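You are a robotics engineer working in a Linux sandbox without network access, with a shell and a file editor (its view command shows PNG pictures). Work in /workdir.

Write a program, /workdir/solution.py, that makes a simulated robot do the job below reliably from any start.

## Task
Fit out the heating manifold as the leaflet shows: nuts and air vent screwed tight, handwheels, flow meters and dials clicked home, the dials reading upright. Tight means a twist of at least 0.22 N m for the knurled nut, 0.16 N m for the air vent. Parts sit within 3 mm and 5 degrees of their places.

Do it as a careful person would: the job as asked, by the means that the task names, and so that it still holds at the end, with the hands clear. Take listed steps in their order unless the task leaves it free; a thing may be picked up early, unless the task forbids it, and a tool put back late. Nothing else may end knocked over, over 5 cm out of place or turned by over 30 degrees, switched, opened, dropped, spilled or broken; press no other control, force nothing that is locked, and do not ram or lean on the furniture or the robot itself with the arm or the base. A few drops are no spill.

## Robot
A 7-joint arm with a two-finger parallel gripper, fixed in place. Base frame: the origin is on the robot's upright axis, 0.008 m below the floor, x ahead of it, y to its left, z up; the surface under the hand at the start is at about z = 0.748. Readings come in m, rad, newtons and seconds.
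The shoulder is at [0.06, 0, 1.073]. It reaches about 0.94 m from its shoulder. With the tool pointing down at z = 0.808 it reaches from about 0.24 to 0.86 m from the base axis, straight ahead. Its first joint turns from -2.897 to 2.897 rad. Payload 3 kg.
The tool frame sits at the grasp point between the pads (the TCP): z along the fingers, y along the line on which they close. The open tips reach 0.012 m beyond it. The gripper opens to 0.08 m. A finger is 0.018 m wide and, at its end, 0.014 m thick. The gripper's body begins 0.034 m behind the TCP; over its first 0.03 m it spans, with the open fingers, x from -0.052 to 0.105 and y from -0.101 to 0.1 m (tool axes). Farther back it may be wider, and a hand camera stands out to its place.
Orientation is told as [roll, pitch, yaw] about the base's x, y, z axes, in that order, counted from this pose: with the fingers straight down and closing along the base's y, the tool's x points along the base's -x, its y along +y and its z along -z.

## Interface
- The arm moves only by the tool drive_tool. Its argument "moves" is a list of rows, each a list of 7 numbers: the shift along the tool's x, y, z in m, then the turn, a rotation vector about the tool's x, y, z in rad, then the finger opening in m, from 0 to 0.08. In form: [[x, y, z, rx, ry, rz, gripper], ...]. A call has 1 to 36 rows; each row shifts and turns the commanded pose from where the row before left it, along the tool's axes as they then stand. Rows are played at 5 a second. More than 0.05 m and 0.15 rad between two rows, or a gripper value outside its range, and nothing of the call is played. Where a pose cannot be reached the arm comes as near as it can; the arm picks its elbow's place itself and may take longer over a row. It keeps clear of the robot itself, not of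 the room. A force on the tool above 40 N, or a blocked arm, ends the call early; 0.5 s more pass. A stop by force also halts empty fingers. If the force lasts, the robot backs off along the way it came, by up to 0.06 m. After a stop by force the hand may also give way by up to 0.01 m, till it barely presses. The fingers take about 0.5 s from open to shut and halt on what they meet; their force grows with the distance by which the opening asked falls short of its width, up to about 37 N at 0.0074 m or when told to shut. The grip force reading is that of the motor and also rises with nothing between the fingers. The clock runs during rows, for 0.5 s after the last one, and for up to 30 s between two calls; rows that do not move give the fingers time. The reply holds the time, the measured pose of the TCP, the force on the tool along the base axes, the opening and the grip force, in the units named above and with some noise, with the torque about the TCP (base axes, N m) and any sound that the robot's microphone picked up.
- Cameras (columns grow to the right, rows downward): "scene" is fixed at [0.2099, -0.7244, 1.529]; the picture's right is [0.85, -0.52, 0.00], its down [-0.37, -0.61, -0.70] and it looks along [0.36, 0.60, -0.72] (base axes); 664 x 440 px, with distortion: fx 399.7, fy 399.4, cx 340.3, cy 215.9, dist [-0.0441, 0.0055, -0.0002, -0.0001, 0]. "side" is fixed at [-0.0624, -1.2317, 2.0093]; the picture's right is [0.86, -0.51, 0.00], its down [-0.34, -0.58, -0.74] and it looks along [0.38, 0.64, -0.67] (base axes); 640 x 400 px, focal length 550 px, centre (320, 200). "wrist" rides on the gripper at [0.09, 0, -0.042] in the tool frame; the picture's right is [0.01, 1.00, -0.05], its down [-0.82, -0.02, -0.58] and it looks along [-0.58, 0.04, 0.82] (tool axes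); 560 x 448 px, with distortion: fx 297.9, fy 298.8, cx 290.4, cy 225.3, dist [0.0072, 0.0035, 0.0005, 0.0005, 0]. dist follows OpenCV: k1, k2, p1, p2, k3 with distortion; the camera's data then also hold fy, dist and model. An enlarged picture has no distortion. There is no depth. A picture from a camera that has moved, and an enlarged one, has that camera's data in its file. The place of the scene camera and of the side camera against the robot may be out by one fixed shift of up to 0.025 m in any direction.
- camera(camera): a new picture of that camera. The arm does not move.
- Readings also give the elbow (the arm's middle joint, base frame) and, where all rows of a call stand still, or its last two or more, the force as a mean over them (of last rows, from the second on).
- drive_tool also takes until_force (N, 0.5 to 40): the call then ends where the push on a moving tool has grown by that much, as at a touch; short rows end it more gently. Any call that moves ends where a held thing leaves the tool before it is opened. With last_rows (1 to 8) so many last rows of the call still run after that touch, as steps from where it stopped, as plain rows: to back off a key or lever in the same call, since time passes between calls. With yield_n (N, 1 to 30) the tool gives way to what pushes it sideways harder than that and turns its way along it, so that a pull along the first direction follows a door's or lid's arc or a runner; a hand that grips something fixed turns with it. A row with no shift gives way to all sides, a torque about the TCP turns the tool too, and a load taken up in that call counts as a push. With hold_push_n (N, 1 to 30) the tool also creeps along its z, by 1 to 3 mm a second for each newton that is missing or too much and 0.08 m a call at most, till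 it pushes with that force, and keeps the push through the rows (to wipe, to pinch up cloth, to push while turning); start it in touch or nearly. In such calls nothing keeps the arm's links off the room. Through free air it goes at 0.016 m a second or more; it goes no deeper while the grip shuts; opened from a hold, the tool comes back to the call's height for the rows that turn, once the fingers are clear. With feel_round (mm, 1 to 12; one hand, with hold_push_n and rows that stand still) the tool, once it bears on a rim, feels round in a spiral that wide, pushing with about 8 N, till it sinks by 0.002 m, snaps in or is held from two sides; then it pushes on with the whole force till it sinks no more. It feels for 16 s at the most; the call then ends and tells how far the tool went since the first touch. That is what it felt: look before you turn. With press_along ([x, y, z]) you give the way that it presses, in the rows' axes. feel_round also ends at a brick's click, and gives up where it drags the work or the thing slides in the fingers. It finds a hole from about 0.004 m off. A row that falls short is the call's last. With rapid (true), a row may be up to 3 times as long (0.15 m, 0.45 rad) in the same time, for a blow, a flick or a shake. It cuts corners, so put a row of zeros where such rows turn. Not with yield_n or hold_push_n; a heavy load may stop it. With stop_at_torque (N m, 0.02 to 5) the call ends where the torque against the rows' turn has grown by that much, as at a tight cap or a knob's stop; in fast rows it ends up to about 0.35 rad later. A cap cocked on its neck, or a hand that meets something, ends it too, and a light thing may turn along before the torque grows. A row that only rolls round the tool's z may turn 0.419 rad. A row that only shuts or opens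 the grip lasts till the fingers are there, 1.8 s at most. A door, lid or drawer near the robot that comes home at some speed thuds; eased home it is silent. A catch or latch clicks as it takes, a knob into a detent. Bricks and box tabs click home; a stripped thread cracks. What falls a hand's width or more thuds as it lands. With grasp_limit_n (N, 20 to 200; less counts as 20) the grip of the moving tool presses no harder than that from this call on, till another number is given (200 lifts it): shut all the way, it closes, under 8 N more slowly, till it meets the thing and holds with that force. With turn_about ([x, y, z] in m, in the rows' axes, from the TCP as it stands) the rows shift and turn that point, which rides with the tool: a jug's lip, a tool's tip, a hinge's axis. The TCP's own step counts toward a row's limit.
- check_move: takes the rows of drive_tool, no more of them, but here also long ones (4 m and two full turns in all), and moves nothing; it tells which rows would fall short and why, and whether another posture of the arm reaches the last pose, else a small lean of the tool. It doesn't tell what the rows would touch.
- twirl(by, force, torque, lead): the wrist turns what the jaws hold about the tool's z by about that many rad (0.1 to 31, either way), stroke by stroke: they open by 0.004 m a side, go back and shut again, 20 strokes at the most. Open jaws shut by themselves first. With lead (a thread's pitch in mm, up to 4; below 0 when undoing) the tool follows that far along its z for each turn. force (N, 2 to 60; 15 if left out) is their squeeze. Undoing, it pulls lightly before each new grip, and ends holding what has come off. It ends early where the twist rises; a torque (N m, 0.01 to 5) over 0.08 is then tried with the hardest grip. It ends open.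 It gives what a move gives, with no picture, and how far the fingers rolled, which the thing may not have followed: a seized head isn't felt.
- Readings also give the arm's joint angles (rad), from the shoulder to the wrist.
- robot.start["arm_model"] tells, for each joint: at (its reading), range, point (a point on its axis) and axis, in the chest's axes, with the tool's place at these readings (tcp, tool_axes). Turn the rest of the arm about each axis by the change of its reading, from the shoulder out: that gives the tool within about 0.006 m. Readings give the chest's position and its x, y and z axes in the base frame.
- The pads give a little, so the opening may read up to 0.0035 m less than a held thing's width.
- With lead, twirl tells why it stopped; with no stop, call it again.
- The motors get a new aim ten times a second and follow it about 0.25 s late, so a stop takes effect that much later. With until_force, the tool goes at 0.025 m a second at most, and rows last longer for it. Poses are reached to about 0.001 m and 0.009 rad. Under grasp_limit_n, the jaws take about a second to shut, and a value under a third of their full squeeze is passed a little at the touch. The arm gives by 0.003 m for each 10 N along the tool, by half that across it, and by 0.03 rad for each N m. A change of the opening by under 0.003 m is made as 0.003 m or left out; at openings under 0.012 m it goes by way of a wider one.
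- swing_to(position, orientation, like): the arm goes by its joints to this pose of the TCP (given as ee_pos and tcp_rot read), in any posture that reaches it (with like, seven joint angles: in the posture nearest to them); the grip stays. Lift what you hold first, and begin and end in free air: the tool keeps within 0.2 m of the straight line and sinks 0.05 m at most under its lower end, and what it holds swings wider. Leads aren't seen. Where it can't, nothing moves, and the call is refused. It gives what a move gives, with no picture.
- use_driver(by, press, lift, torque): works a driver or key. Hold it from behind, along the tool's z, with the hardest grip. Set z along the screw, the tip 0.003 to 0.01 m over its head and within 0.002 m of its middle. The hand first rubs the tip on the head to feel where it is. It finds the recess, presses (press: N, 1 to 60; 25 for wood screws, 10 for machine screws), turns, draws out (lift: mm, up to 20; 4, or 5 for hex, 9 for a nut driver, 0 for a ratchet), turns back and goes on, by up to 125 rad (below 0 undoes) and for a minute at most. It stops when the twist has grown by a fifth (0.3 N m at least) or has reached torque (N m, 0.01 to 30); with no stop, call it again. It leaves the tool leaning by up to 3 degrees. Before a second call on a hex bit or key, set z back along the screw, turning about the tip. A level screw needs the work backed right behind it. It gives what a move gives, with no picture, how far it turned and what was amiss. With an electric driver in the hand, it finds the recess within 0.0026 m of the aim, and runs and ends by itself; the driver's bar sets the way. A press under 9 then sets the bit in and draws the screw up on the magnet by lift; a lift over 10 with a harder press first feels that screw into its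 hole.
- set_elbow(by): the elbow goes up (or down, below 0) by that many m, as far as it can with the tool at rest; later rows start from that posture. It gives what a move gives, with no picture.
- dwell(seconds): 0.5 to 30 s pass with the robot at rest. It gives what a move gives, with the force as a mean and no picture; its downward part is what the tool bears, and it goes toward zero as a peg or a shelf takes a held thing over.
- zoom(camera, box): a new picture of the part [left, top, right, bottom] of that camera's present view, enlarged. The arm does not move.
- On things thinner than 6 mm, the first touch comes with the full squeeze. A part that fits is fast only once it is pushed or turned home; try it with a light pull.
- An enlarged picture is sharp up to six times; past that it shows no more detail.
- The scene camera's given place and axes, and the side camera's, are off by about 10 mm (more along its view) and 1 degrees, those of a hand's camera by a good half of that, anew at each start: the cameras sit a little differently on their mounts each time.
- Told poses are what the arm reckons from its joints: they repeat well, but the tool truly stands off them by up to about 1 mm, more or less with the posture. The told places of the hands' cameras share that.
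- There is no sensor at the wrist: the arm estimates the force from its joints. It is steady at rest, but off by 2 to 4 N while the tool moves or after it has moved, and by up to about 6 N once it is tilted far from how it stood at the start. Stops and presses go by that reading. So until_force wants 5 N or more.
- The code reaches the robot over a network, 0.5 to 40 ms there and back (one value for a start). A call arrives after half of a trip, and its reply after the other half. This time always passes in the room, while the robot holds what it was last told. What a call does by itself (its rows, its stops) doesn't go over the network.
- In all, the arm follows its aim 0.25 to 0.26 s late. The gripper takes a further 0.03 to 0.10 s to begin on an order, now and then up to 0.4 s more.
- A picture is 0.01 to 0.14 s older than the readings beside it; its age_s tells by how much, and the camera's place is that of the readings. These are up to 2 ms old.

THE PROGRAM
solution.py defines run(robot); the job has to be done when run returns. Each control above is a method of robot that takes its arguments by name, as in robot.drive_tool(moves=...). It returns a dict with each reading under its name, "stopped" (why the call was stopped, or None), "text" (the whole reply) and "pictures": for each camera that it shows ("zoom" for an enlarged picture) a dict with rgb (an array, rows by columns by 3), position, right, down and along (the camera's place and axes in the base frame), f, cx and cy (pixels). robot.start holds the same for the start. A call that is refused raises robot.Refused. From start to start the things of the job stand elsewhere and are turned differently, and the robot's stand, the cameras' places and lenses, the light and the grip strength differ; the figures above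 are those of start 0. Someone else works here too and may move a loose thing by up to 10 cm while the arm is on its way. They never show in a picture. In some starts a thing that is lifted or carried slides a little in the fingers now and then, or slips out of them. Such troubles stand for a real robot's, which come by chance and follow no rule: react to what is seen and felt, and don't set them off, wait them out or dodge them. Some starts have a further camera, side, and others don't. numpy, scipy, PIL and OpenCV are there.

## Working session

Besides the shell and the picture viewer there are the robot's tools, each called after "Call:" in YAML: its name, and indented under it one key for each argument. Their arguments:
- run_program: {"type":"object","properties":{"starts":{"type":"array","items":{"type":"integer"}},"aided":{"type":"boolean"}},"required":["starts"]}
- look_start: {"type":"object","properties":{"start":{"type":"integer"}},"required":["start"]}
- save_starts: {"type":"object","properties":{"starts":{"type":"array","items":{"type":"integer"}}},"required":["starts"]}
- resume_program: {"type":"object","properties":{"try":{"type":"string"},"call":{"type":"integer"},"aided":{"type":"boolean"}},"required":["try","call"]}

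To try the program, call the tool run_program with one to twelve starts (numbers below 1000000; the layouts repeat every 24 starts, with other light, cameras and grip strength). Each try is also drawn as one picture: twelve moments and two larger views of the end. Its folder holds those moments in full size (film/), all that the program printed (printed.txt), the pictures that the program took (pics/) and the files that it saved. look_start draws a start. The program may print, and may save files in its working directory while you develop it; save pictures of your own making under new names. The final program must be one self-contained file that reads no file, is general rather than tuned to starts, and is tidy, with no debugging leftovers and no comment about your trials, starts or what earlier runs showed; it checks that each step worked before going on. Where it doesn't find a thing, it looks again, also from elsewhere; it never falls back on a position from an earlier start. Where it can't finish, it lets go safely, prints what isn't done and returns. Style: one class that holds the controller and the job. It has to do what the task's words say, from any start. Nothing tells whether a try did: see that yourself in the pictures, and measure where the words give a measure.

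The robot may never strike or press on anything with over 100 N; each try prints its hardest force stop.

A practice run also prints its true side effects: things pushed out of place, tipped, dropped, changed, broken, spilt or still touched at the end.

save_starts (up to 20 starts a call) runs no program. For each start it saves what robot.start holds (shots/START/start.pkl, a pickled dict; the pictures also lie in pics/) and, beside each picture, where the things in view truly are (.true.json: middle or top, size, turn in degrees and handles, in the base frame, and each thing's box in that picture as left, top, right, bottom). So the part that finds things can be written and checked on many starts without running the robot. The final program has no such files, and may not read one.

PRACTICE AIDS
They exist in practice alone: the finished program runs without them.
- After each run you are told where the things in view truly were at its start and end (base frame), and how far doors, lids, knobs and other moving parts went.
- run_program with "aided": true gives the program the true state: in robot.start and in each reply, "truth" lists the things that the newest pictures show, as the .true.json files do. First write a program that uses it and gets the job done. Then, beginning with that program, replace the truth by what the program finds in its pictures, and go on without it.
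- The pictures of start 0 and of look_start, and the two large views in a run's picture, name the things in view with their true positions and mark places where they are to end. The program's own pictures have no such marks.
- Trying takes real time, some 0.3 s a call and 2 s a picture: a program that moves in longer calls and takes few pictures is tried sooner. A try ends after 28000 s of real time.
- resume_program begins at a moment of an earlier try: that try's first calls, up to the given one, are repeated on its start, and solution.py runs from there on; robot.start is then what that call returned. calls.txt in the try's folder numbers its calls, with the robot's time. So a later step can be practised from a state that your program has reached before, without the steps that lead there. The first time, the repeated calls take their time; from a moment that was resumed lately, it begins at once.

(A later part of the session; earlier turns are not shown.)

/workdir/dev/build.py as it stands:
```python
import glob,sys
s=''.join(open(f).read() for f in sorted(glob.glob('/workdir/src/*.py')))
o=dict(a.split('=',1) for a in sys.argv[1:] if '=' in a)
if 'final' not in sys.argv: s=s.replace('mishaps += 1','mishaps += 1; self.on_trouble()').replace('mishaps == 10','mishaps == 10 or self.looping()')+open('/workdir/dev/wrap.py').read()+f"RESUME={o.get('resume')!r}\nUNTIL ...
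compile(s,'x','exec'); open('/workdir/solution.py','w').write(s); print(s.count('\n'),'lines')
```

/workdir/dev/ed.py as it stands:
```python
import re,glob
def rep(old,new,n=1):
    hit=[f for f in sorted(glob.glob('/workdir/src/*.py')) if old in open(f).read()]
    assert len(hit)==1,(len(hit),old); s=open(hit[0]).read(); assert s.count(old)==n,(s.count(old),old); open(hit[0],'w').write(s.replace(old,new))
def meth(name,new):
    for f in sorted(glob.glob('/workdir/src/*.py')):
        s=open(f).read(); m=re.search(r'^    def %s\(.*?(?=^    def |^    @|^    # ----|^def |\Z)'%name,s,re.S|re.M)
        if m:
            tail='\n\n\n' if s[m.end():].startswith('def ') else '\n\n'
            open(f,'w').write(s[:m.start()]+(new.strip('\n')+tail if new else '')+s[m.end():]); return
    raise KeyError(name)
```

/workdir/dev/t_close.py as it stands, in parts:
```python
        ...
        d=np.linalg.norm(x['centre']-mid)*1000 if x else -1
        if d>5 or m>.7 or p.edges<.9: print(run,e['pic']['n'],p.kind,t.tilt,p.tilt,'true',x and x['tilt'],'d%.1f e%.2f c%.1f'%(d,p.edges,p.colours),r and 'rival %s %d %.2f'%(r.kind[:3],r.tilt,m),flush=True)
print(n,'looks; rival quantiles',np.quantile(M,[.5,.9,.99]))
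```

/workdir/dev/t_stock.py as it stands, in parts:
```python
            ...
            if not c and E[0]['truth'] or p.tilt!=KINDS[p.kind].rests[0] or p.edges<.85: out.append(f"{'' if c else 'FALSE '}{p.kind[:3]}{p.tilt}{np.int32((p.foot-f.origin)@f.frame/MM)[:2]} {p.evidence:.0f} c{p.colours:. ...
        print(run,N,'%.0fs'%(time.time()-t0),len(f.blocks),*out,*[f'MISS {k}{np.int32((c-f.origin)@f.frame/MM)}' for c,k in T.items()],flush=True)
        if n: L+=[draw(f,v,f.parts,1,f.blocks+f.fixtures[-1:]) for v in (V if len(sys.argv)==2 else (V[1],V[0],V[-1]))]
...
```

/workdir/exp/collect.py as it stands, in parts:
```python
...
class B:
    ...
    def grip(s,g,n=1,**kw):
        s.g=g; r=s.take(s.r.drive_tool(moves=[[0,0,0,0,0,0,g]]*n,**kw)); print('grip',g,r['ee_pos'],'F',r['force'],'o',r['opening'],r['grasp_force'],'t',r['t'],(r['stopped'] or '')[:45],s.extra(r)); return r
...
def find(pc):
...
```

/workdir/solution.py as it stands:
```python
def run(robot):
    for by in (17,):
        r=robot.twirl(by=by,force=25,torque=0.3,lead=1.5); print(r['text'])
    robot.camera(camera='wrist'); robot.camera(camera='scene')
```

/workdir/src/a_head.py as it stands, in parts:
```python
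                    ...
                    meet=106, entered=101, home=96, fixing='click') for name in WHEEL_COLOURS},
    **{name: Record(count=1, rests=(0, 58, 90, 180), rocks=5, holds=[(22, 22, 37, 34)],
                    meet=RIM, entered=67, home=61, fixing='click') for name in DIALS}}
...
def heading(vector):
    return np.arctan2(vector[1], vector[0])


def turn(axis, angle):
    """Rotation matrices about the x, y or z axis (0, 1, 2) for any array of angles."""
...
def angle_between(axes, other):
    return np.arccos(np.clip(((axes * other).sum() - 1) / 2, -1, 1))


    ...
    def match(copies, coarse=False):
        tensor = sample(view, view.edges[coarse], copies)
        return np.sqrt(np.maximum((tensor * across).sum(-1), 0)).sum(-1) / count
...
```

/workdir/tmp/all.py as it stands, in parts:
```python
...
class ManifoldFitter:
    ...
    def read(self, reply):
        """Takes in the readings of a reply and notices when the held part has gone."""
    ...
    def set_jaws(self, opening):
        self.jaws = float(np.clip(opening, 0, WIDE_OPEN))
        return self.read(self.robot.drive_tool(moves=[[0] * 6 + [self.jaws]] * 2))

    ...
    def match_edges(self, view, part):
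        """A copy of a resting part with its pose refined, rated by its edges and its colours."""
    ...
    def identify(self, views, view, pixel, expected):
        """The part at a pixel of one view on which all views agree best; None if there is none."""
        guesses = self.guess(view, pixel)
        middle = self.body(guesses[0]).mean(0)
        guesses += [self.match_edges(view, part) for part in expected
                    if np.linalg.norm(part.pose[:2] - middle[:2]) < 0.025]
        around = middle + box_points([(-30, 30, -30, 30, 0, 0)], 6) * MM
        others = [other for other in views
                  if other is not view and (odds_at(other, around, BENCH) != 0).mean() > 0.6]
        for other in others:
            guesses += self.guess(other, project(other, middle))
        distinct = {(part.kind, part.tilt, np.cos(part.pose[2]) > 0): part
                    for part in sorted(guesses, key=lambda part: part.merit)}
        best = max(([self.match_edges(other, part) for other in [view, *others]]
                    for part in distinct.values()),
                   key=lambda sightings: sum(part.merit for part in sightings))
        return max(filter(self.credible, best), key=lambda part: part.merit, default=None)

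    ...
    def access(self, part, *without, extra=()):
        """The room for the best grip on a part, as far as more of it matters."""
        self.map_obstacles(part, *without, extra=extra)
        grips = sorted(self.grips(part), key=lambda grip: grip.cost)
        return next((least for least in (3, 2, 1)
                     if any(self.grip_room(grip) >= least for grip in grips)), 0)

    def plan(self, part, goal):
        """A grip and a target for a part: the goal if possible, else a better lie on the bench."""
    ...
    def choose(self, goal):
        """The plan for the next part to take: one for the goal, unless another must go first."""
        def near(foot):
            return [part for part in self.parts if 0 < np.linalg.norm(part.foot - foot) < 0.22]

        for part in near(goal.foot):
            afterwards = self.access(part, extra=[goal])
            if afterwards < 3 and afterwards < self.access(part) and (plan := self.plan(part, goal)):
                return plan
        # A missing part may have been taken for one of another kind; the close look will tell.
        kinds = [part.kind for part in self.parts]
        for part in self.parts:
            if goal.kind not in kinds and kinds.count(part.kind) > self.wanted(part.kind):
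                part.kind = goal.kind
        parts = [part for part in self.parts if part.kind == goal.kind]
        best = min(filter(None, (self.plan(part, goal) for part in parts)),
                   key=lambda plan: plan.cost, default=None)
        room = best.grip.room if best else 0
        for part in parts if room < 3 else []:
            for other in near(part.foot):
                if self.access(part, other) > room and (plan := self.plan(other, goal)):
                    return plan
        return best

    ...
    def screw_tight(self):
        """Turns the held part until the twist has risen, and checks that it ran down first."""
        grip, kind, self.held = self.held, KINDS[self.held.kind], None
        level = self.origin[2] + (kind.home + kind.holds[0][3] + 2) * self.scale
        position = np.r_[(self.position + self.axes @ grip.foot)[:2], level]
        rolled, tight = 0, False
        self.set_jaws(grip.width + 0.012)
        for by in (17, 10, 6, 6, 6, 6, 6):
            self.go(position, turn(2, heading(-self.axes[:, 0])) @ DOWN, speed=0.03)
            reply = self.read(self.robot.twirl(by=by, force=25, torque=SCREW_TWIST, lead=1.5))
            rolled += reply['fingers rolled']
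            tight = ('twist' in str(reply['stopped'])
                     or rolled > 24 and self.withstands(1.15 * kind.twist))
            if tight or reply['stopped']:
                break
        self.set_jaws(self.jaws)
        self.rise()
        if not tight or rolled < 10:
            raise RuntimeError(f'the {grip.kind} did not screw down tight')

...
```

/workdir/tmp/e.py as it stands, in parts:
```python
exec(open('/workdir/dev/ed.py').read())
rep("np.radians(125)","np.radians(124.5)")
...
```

Call:
resume_program:
  try: "022_start35"
  call: 125
  aided: true

```text
start 35: the program ran to its end; ended at 445 s after 3 calls; force stops 0; side effects: none; picture: runs/023_start35/film.png
truly, at the start (base frame, m): valve insert middle [0.335, 0.834, 0.76], turned -82.0 degrees; valve insert middle [0.364, 0.772, 0.76], turned 140.0 degrees; valve insert middle [0.42, 0.324, 0.76], turned 55.0 degrees; knurled nut middle [0.603, 0.531, 0.745], turned 107.0 degrees; knurled nut middle [0.259, 0.53, 0.745], turned 162.0 degrees; knurled nut middle [0.343, 0.601, 0.745], turned -22.0 degrees; blue handwheel middle [0.771, 0.158, 0.748], turned -68.0 degrees; green handwheel middle [0.648, 0.284, 0.748], turned -77.0 degrees; yellow handwheel middle [0.698, 0.22, 0.748], turned -45.0 degrees; flow meter middle [0.549, 0.15, 0.749], turned -86.0 degrees; flow meter middle [0.62, 0.191, 0.749], turned -137.0 degrees; flow meter middle [0.757, 0.258, 0.748], turned 147.0 degrees; pressure gauge middle [0.138, 0.562, 0.757], turned 87.0 degrees; dial thermometer middle [0.644, 0.096, 0.757], turned 42.0 degrees; air vent middle [0.881, 0.109, 0.753], turned 49.0 degrees
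truly, at the end (base frame, m): valve insert middle [0.601, 0.43, 0.819], turned 10.0 degrees; valve insert middle [0.558, 0.47, 0.819], turned 124.0 degrees; valve insert middle [0.515, 0.51, 0.819], turned 61.0 degrees; knurled nut middle [0.603, 0.531, 0.745], turned 107.0 degrees; knurled nut middle [0.558, 0.47, 0.812], turned 97.0 degrees; knurled nut middle [0.515, 0.51, 0.812], turned -24.0 degrees; blue handwheel middle [0.771, 0.158, 0.748], turned -68.0 degrees; green handwheel middle [0.648, 0.284, 0.748], turned -77.0 degrees; yellow handwheel middle [0.698, 0.22, 0.748], turned -45.0 degrees; flow meter middle [0.549, 0.15, 0.749], turned -86.0 degrees; flow meter middle [0.62, 0.191, 0.749], turned -137.0 degrees; flow meter middle [0.757, 0.258, 0.748], turned 147.0 degrees; pressure gauge middle [0.138, 0.562, 0.757], turned 87.0 degrees; dial thermometer middle [0.644, 0.096, 0.757], turned 42.0 degrees; air vent middle [0.881, 0.109, 0.753], turned 49.0 degrees; leaflet middle [0.746, 0.615, 0.861], turned -39.0 degrees
t: 444.5
ee_pos: [0.5578, 0.4701, 0.8139]
tcp_rot: [-0.002, -0.004, -0.464]
force: [0.0, -0.2, 0.8]
mean force: [-0.05, -0.17, 0.74]
moment: [0.03, -0.06, 0.04]
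opening: 0.0486
grasp_force: 0.1
joint angles: [0.82, 0.752, -0.07, 1.646, 0.065, 0.745, 1.185]
elbow: [0.253, 0.1981, 1.2471]
chest position: [-0.0001, -0.0002, 1.0729]
chest axes: [[1.0, 0.0, 0.0], [0.0, 1.0, 0.0], [0.0, 0.0, 1.0]]
fingers rolled: 17.0
strokes: 7
```

```bash
cd /workdir && python - <<'E'
import glob,re
for f in sorted(glob.glob('runs/0[12]*/trace.txt')):
    L=open(f).read().split('\n'); calls=[]
    for l in L:
        m=re.match(r'\s+(\d+) ([\d.]+) (\w+)',l)
        if m: calls.append((int(m[1]),float(m[2]),m[3],l))
        if l.startswith('   plan'): k=len(calls); pl=l.split(' to ')[-1]
        if 'slipped' in l: print(f[5:-10],l.split('the ')[1].split(' slipped')[0][:10],l[l.index('['):],pl,''.join(c[2][0] for c in calls[k+3:]),'%.1f'%(calls[-1][1]-calls[k+2][1]))
E
```

```text
Traceback (most recent call last):
  File "<stdin>", line 8, in <module>
ValueError: substring not found
```

```bash
cd /workdir && python - <<'E'
import glob,re
for f in sorted(glob.glob('runs/0[12]*/trace.txt')):
    L=open(f).read().split('\n'); calls=[]
    for l in L:
        m=re.match(r'\s+(\d+) ([\d.]+) (\w+)',l)
        if m: calls.append((int(m[1]),float(m[2]),m[3],l))
        if l.startswith('   plan'): k=len(calls); pl=l.split(' to ')[-1]; src=l[l.find('['):l.find(']')+1]
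        if 'slipped' in l and 'TROUBLE' in l: print(f[5:-10],l.split('the ')[1].split(' slipped')[0][:10],re.sub(r'\.\d*','',src+l[l.find('['):]),pl,''.join(c[2][0] for c in calls[k+3:]),'%.1f'%(calls[-1][1]-calls[k+2][1]))
E
```

```text
011_start24 flow meter [ 398 -116   16]s seat d 1.2
011_start49 thermomete [ 415 -144    0 ]s seat d 1.7
015_start0 valve inse [-359  -52    0 ]s seat d 2.2
015_start0 valve inse [-352  -78   15]s None d 1.5
015_start0 valve inse [ 253 -227   15]s None ds 5.0
015_start5 knurled nu [-180  134    0 ]s seat d 1.9
015_start5 green hand [ 215 -128    0 ]s seat d 1.3
015_start5 yellow han [ 285 -113     0 ]s seat d 2.2
015_start5 yellow han [ 300 -222   22 ]s None dsd 4.8
015_start5 yellow han [ 324 -228   22 ]s None dsd 5.9
015_start7 flow meter [-210 -239   16]s seat d 1.1
016_start0 knurled nu [-284 -145    0 ][-284 -145  102] seat d 1.2
016_start3 valve inse [-205 -168    0 ][-205 -169   190 ] seat d 2.2
016_start3 valve inse [-232  -184    15][-245 -217   174] (0, 15) ds 6.0
016_start3 valve inse [-238 -232    7][-237 -207  185] seat ds 6.9
016_start5 knurled nu [-350  -30    0 ][-350  -30    86] seat d 1.1
016_start7 valve inse [-281 -226     0 ][-281 -226  131] seat d 1.3
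017_start0 flow meter [ 399 -119   16][316  -26 213] seat ds 4.5
017_start0 flow meter [ 238 -234   16][ 260 -187  186] seat d 2.1
017_start0 pressure g [-200   -88    0 ][-200  -89  195] seat d 2.0
017_start5 valve inse [-25 159   0 ][-26 159 152] seat d 1.7
017_start5 valve inse [ -4 154   7][ 341 -215  190] (None, 0) ds 8.5
018_start10 flow meter [125  106   16][126 126 130] (None, 0) d 1.6
018_start3 air vent [229 -64  16 ][ 219 -103  105] (0, 0) d 1.3
018_start3 flow meter [ 62 133  16][ 107 -222    72] (None, 0) dssd 12.3
018_start7 flow meter [287 146  16][284 189 120] (None, 0) d 1.5
018_start7 flow meter [ 304 -174   16][ 326 -138  109] (None, 0) d 1.3
018_start7 flow meter [ 304  -175   16][ 325 -139   126] (None, 0) d 1.5
018_start7 flow meter [ 292 -163   16][ 328 -138  111] seat d 1.2
022_start27 knurled nu [266 -31   0 ][265  -31  91] seat d 1.3
022_start27 knurled nu [280 -56   15 ][ 136 -226   44] (90, 5) dsd 11.4
022_start27 flow meter [ 252 -246   16][ 267  -205   143] seat d 1.6
022_start30 valve inse [-141  121    0 ][-141  121   113] seat d 1.2
022_start30 air vent [ 199  -233    0 ][ 199 -234  117] seat d 1.1
022_start31 flow meter [196 140  16][ 296  -197   35] (None, 0) dsdcd 9.6
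022_start34 flow meter [ 233 -250   16][ 266 -222  197] seat d 2.0
022_start49 air vent [ 410 -230   16 ][ 369 -228  108] (0, 0) d 1.2
```

```bash
cd /workdir && python - <<'E'
exec(open('dev/ed.py').read())
rep("""        best = max(([self.match_edges(other, part) for other in [view, *others]]
                    for part in distinct.values()),
                   key=lambda sightings: sum(part.merit for part in sightings))
""","""
        def rating(sightings):
            foreseen = any(part.axis @ sightings[0].axis > 0.9 for part in expected)
            return sum(part.merit for part in sightings) * (1 + 0.15 * foreseen)

        best = max(([self.match_edges(other, part) for other in [view, *others]]
                    for part in distinct.values()), key=rating)
""")
rep("""        rolled, tight = 0, False
        self.set_jaws(grip.width + 0.012)
        for by in (17, 10, 6, 6, 6, 6, 6):
            self.go(position, turn(2, heading(-self.axes[:, 0])) @ DOWN, speed=0.03)
            reply = self.read(self.robot.twirl(by=by, force=25, torque=SCREW_TWIST, lead=1.5))
            rolled += reply['fingers rolled']
""","""        rolled = stops = 0
        self.set_jaws(grip.width + 0.012)
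        for _ in range(9):
            self.go(position, turn(2, heading(-self.axes[:, 0])) @ DOWN, speed=0.03)
            reply = self.read(self.robot.twirl(by=float(np.clip(27 - rolled, 6, 17)), force=25,
                                               torque=SCREW_TWIST, lead=1.5))
            rolled, stops = rolled + reply['fingers rolled'], stops + bool(reply['stopped'])
""")
rep("if tight or reply['stopped']:","if tight or stops == 3:")
E
sed -i 's/if d>5 or m>.7 or p.edges<.9:/if d>5 or m>.8 or p.edges<.83:/' dev/t_close.py
time (python dev/t_close.py all runs/022_start[23]*  > tmp/o1 & python dev/t_close.py all runs/022_start4* runs/018_* > tmp/o2; wait); cat tmp/o1 tmp/o2; grep -h twirl runs/022_*/trace.txt | sed -E 's/.*twirl ([0-9]+).*o 0\.[0-9]+ [-0-9.]+ (.{0,9}).*rolled.: ([0-9.]+).*/\1:\3:\2/' | sed "s/ {'finger//; s/the twist/T\n/" | tr -d '\n' | sed 's/17:/ |17:/g' | cut -c1-1800
```

```text
022_start27 185 knurled nut 180 180 true None d-1.0 e1.17 c2.9 rival knu 0 1.05
022_start27 195 knurled nut 180 180 true None d-1.0 e1.18 c3.0 rival knu 0 0.98
022_start27 224 knurled nut 180 180 true None d-1.0 e1.17 c3.0 rival knu 0 0.99
022_start27 253 knurled nut 90 90 true 90 d1.1 e0.89 c3.2 rival knu 0 0.86
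022_start27 258 knurled nut 0 90 true 90 d1.0 e1.16 c3.7 rival knu 90 0.98
022_start27 268 knurled nut 0 90 true 90 d0.9 e1.18 c3.7 rival knu 90 0.96
022_start27 292 knurled nut 90 90 true 90 d1.1 e0.88 c3.1 rival knu 0 0.91
022_start27 297 knurled nut 0 90 true 90 d1.1 e1.15 c3.5 rival knu 90 0.98
022_start27 302 knurled nut 90 90 true 90 d0.8 e0.92 c3.6 rival knu 90 0.82
022_start27 331 knurled nut 90 90 true 90 d1.5 e1.14 c3.8 rival knu 90 1.02
022_start27 336 knurled nut 90 90 true 90 d0.9 e0.90 c3.0 rival knu 90 1.06
022_start27 341 knurled nut 0 90 true 90 d0.9 e1.16 c3.6 rival knu 90 0.98
022_start27 346 knurled nut 90 90 true 90 d1.3 e1.13 c3.7 rival knu 90 1.03
022_start27 369 knurled nut 90 90 true 90 d1.1 e0.88 c3.0 rival knu 0 0.94
022_start27 374 knurled nut 0 90 true 90 d1.0 e1.16 c3.3 rival knu 90 0.89
022_start27 379 knurled nut 90 90 true 90 d1.5 e1.13 c3.7 rival knu 90 1.03
022_start30 393 pressure gauge 0 0 true 0 d1.3 e1.31 c5.4 rival the 0 0.81
022_start31 334 pressure gauge 0 0 true 0 d0.7 e1.11 c4.8 rival the 0 0.80
022_start32 301 pressure gauge 0 0 true 0 d2.8 e0.94 c5.8 rival the 0 0.81
022_start34 392 pressure gauge 0 0 true 0 d1.2 e1.28 c5.5 rival the 0 0.81
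022_start34 407 pressure gauge 0 0 true 0 d1.1 e1.26 c4.8 rival the 0 0.81
022_start34 413 pressure gauge 0 0 true 0 d1.0 e1.28 c4.4 rival the 0 0.85
227 looks; rival quantiles [0.19 0.78 1.03]
022_start49 353 pressure gauge 0 0 true 0 d0.5 e1.10 c4.1 rival the 0 0.88
018_start10 362 pressure gauge 0 0 true 0 d0.1 e1.39 c5.5 rival the 0 0.80
018_start11 356 pressure gauge 0 0 true 0 d0.8 e1.31 c5.0 rival the 0 0.82
018_start11 362 pressure gauge 0 0 true 0 d0.7 e1.32 c4.9 rival the 0 0.82
018_start2 326 thermometer 0 0 true 0 d1.5 e0.82 c5.4 rival pre 0 0.72
018_start2 390 thermometer 0 0 true 0 d1.5 e0.83 c5.4 rival the 58 0.19
018_start2 396 thermometer 0 0 true 0 d0.8 e0.82 c5.8 rival the 58 0.18
018_start3 415 pressure gauge 0 0 true 0 d0.5 e1.33 c5.3 rival the 0 0.82
018_start6 352 pressure gauge 0 0 true 0 d0.6 e1.27 c5.9 rival the 0 0.84
018_start7 667 pressure gauge 0 0 true 0 d0.4 e1.27 c4.5 rival the 0 0.82
018_start8 184 air vent NOT FOUND (array([ 92, -16,  28], dtype=int32), 22)
018_start8 209 air vent NOT FOUND (array([-115,   92,   25], dtype=int32), 0)
018_start8 232 air vent 0 180 true 0 d30.9 e1.45 c3.6 None
018_start8 255 air vent NOT FOUND (array([-117,   93,   25], dtype=int32), 0)
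018_start8 280 air vent 0 0 true 0 d7.8 e1.20 c3.7 None
221 looks; rival quantiles [0.17 0.58 0.82]
 |17:17.0:10:4.608:T |17:17.0:10:10.001: |17:17.0:10:2.426:T |17:17.0:10:1.833:T |17:17.0:10:1.798:T |17:17.0:10:1.553:T |17:17.0:10:9.948: |17:17.0:10:10.001: |17:17.0:10:10.001: |17:17.0:10:6.039:T |17:16.441:T |17:16.528:T |17:16.371:T |17:16.179:T |17:17.0:10:1.833:T |17:17.0:10:8.063:T |17:17.0:10:7.767:T |17:17.0:10:0.367:T |17:17.0:10:0.192:T |17:17.0:10:0.192:T |17:17.0:10:7.575:T |17:17.0:10:0.035:T |17:17.0:10:3.91:T |17:17.0:10:7.226:T |17:17.0:10:4.259:T |17:17.0:10:3.351:T |17:17.0:10:6.091:6:6.004: |17:17.0:10:10.001: |17:17.0:10:10.001: |17:17.0:10:3.578:T |17:17.0:10:5.149:T |17:17.0:10:3.822:T |17:17.0:10:10.001: |17:17.0:10:3.822:T |17:17.0:10:1.71:T |17:17.0:10:1.012:T |17:17.0:10:1.344:T |17:17.0:10:0.384:T |17:17.0:10:5.271:T |17:2.269:the force |17:17.0:10:2.688:T |17:17.0:10:1.379:T |17:17.0:10:1.553:T |17:17.0:10:1.553:T
real	2m4.140s
user	3m59.856s
sys	0m2.446s
```

```bash
cd /workdir && sed -i 's/if not c and E\[0\]\[.truth.\] or p.tilt!=KINDS\[p.kind\].rests\[0\] or p.edges<.85:/if not c and E[0]["truth"] or p.edges<.8:/' dev/t_stock.py && python - <<'E'
s=open('/workdir/dev/t_stock.py').read()
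s=s.replace("        print(run,N,","        B=[t['centre'] for e in E for t in e['truth'] or [] if 'block' in t['name'] or 'rack' in t['name']]\n        print(run,N,")
open('/workdir/dev/t_stock.py','w').write(s)
E
time (timeout 570 python dev/t_stock.py 022_start2{4,6,7,8} > tmp/o1 & timeout 570 python dev/t_stock.py 022_start{29,30,31,32,33,34,35,49} > tmp/o2; wait); cat tmp/o1 tmp/o2
```

```text
022_start24 39 46s 2
022_start24 181 64s 2
022_start24 205 37s 2
022_start24 230 37s 2
022_start26 39 46s 2
022_start27 38 37s 2
022_start27 142 33s 2
022_start27 220 28s 2
022_start27 249 37s 2
022_start27 288 28s 2
022_start27 327 27s 2
022_start27 365 37s 2
022_start27 611 21s 2
022_start28 37 33s 2
022_start29 37 81s 2
022_start30 37 50s 2
022_start30 101 69s 2
022_start30 234 45s 2 FALSE pre90[-462  480] 339 c2.2 e1.02;
022_start31 37 56s 2
022_start31 313 16s 2
022_start32 37 38s 2
022_start32 117 48s 2
022_start33 38 47s 2 FALSE knu90[ 351 -402] 443 c3.7 e0.64;
022_start34 37 58s 2
022_start34 116 54s 2 FALSE the0[-326  196] 7596 c4.5 e1.16; MISS pressure gauge[-326  197   20]
real	9m30.009s
user	17m37.170s
sys	0m14.910s
```

```bash
cd /workdir && awk 'length>100{print FILENAME": "FNR": "$0}' src/*.py; python - <<'E'
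import ast,glob,re,collections
s=''.join(open(f).read() for f in sorted(glob.glob('/workdir/src/*.py'))); T=ast.parse(s)
loads=collections.Counter(n.id for n in ast.walk(T) if isinstance(n,ast.Name) and isinstance(n.ctx,ast.Load))+collections.Counter(n.attr for n in ast.walk(T) if isinstance(n,ast.Attribute) and isinstance(n.ctx,ast.Load))
for n in ast.walk(T):
    if isinstance(n,ast.FunctionDef):
        if not loads[n.name] and n.name!='__init__': print('unused def',n.name)
        st={x.id for x in ast.walk(n) if isinstance(x,ast.Name) and isinstance(x.ctx,ast.Store)}|{a.arg for a in n.args.args}; ld={x.id for x in ast.walk(n) if isinstance(x,ast.Name) and isinstance(x.ctx,ast.Load)}
        if st-ld-{'_','self'}: print('unused local',n.name,st-ld-{'_','self'})
    if isinstance(n,ast.Call) and getattr(n.func,'id','')=='Record':
        for k in n.keywords:
            if not loads[k.arg]: print('unused field',k.arg)
for n in T.body:
    if isinstance(n,ast.Assign):
        for x in ast.walk(n.targets[0]):
            if isinstance(x,ast.Name) and not loads[x.id]: print('unused const',x.id)
E
```

```text
src/b_arm.py: 95:             stops = [[], [middle + lift / 2], [middle + lift], [near], [start + lift, posture + lift],
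src/d_plan.py: 106:                 cost += sum(4 if angle_between(other.axes, axes) < 0.5 else 2 for other in self.tried
src/d_plan.py: 210:             if afterwards < 3 and afterwards < self.access(part) and (plan := self.plan(part, goal)):
```

```bash
cd /workdir && python - <<'E'
exec(open('dev/ed.py').read())
rep("""            stops = [[], [middle + lift / 2], [middle + lift], [near], [start + lift, posture + lift],
                     [start + lift, near, posture + lift]][detour] + [posture]
""","""            detours = [[], [middle + lift / 2], [middle + lift], [near],
                       [start + lift, posture + lift], [start + lift, near, posture + lift]]
            stops = detours[detour] + [posture]
""")
rep("""                cost += sum(4 if angle_between(other.axes, axes) < 0.5 else 2 for other in self.tried
""","""                cost += sum(4 if angle_between(other.axes, axes) < 0.5 else 2
                            for other in self.tried
""")
rep("""            afterwards = self.access(part, extra=[goal])
            if afterwards < 3 and afterwards < self.access(part) and (plan := self.plan(part, goal)):
""","""            later = self.access(part, extra=[goal])
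            if later < 3 and later < self.access(part) and (plan := self.plan(part, goal)):
""")
rep("rests=(0, 58, 90, 180)","rests=(0, 59, 90, 180)")
E
python dev/build.py
```

```text
1487 lines
```

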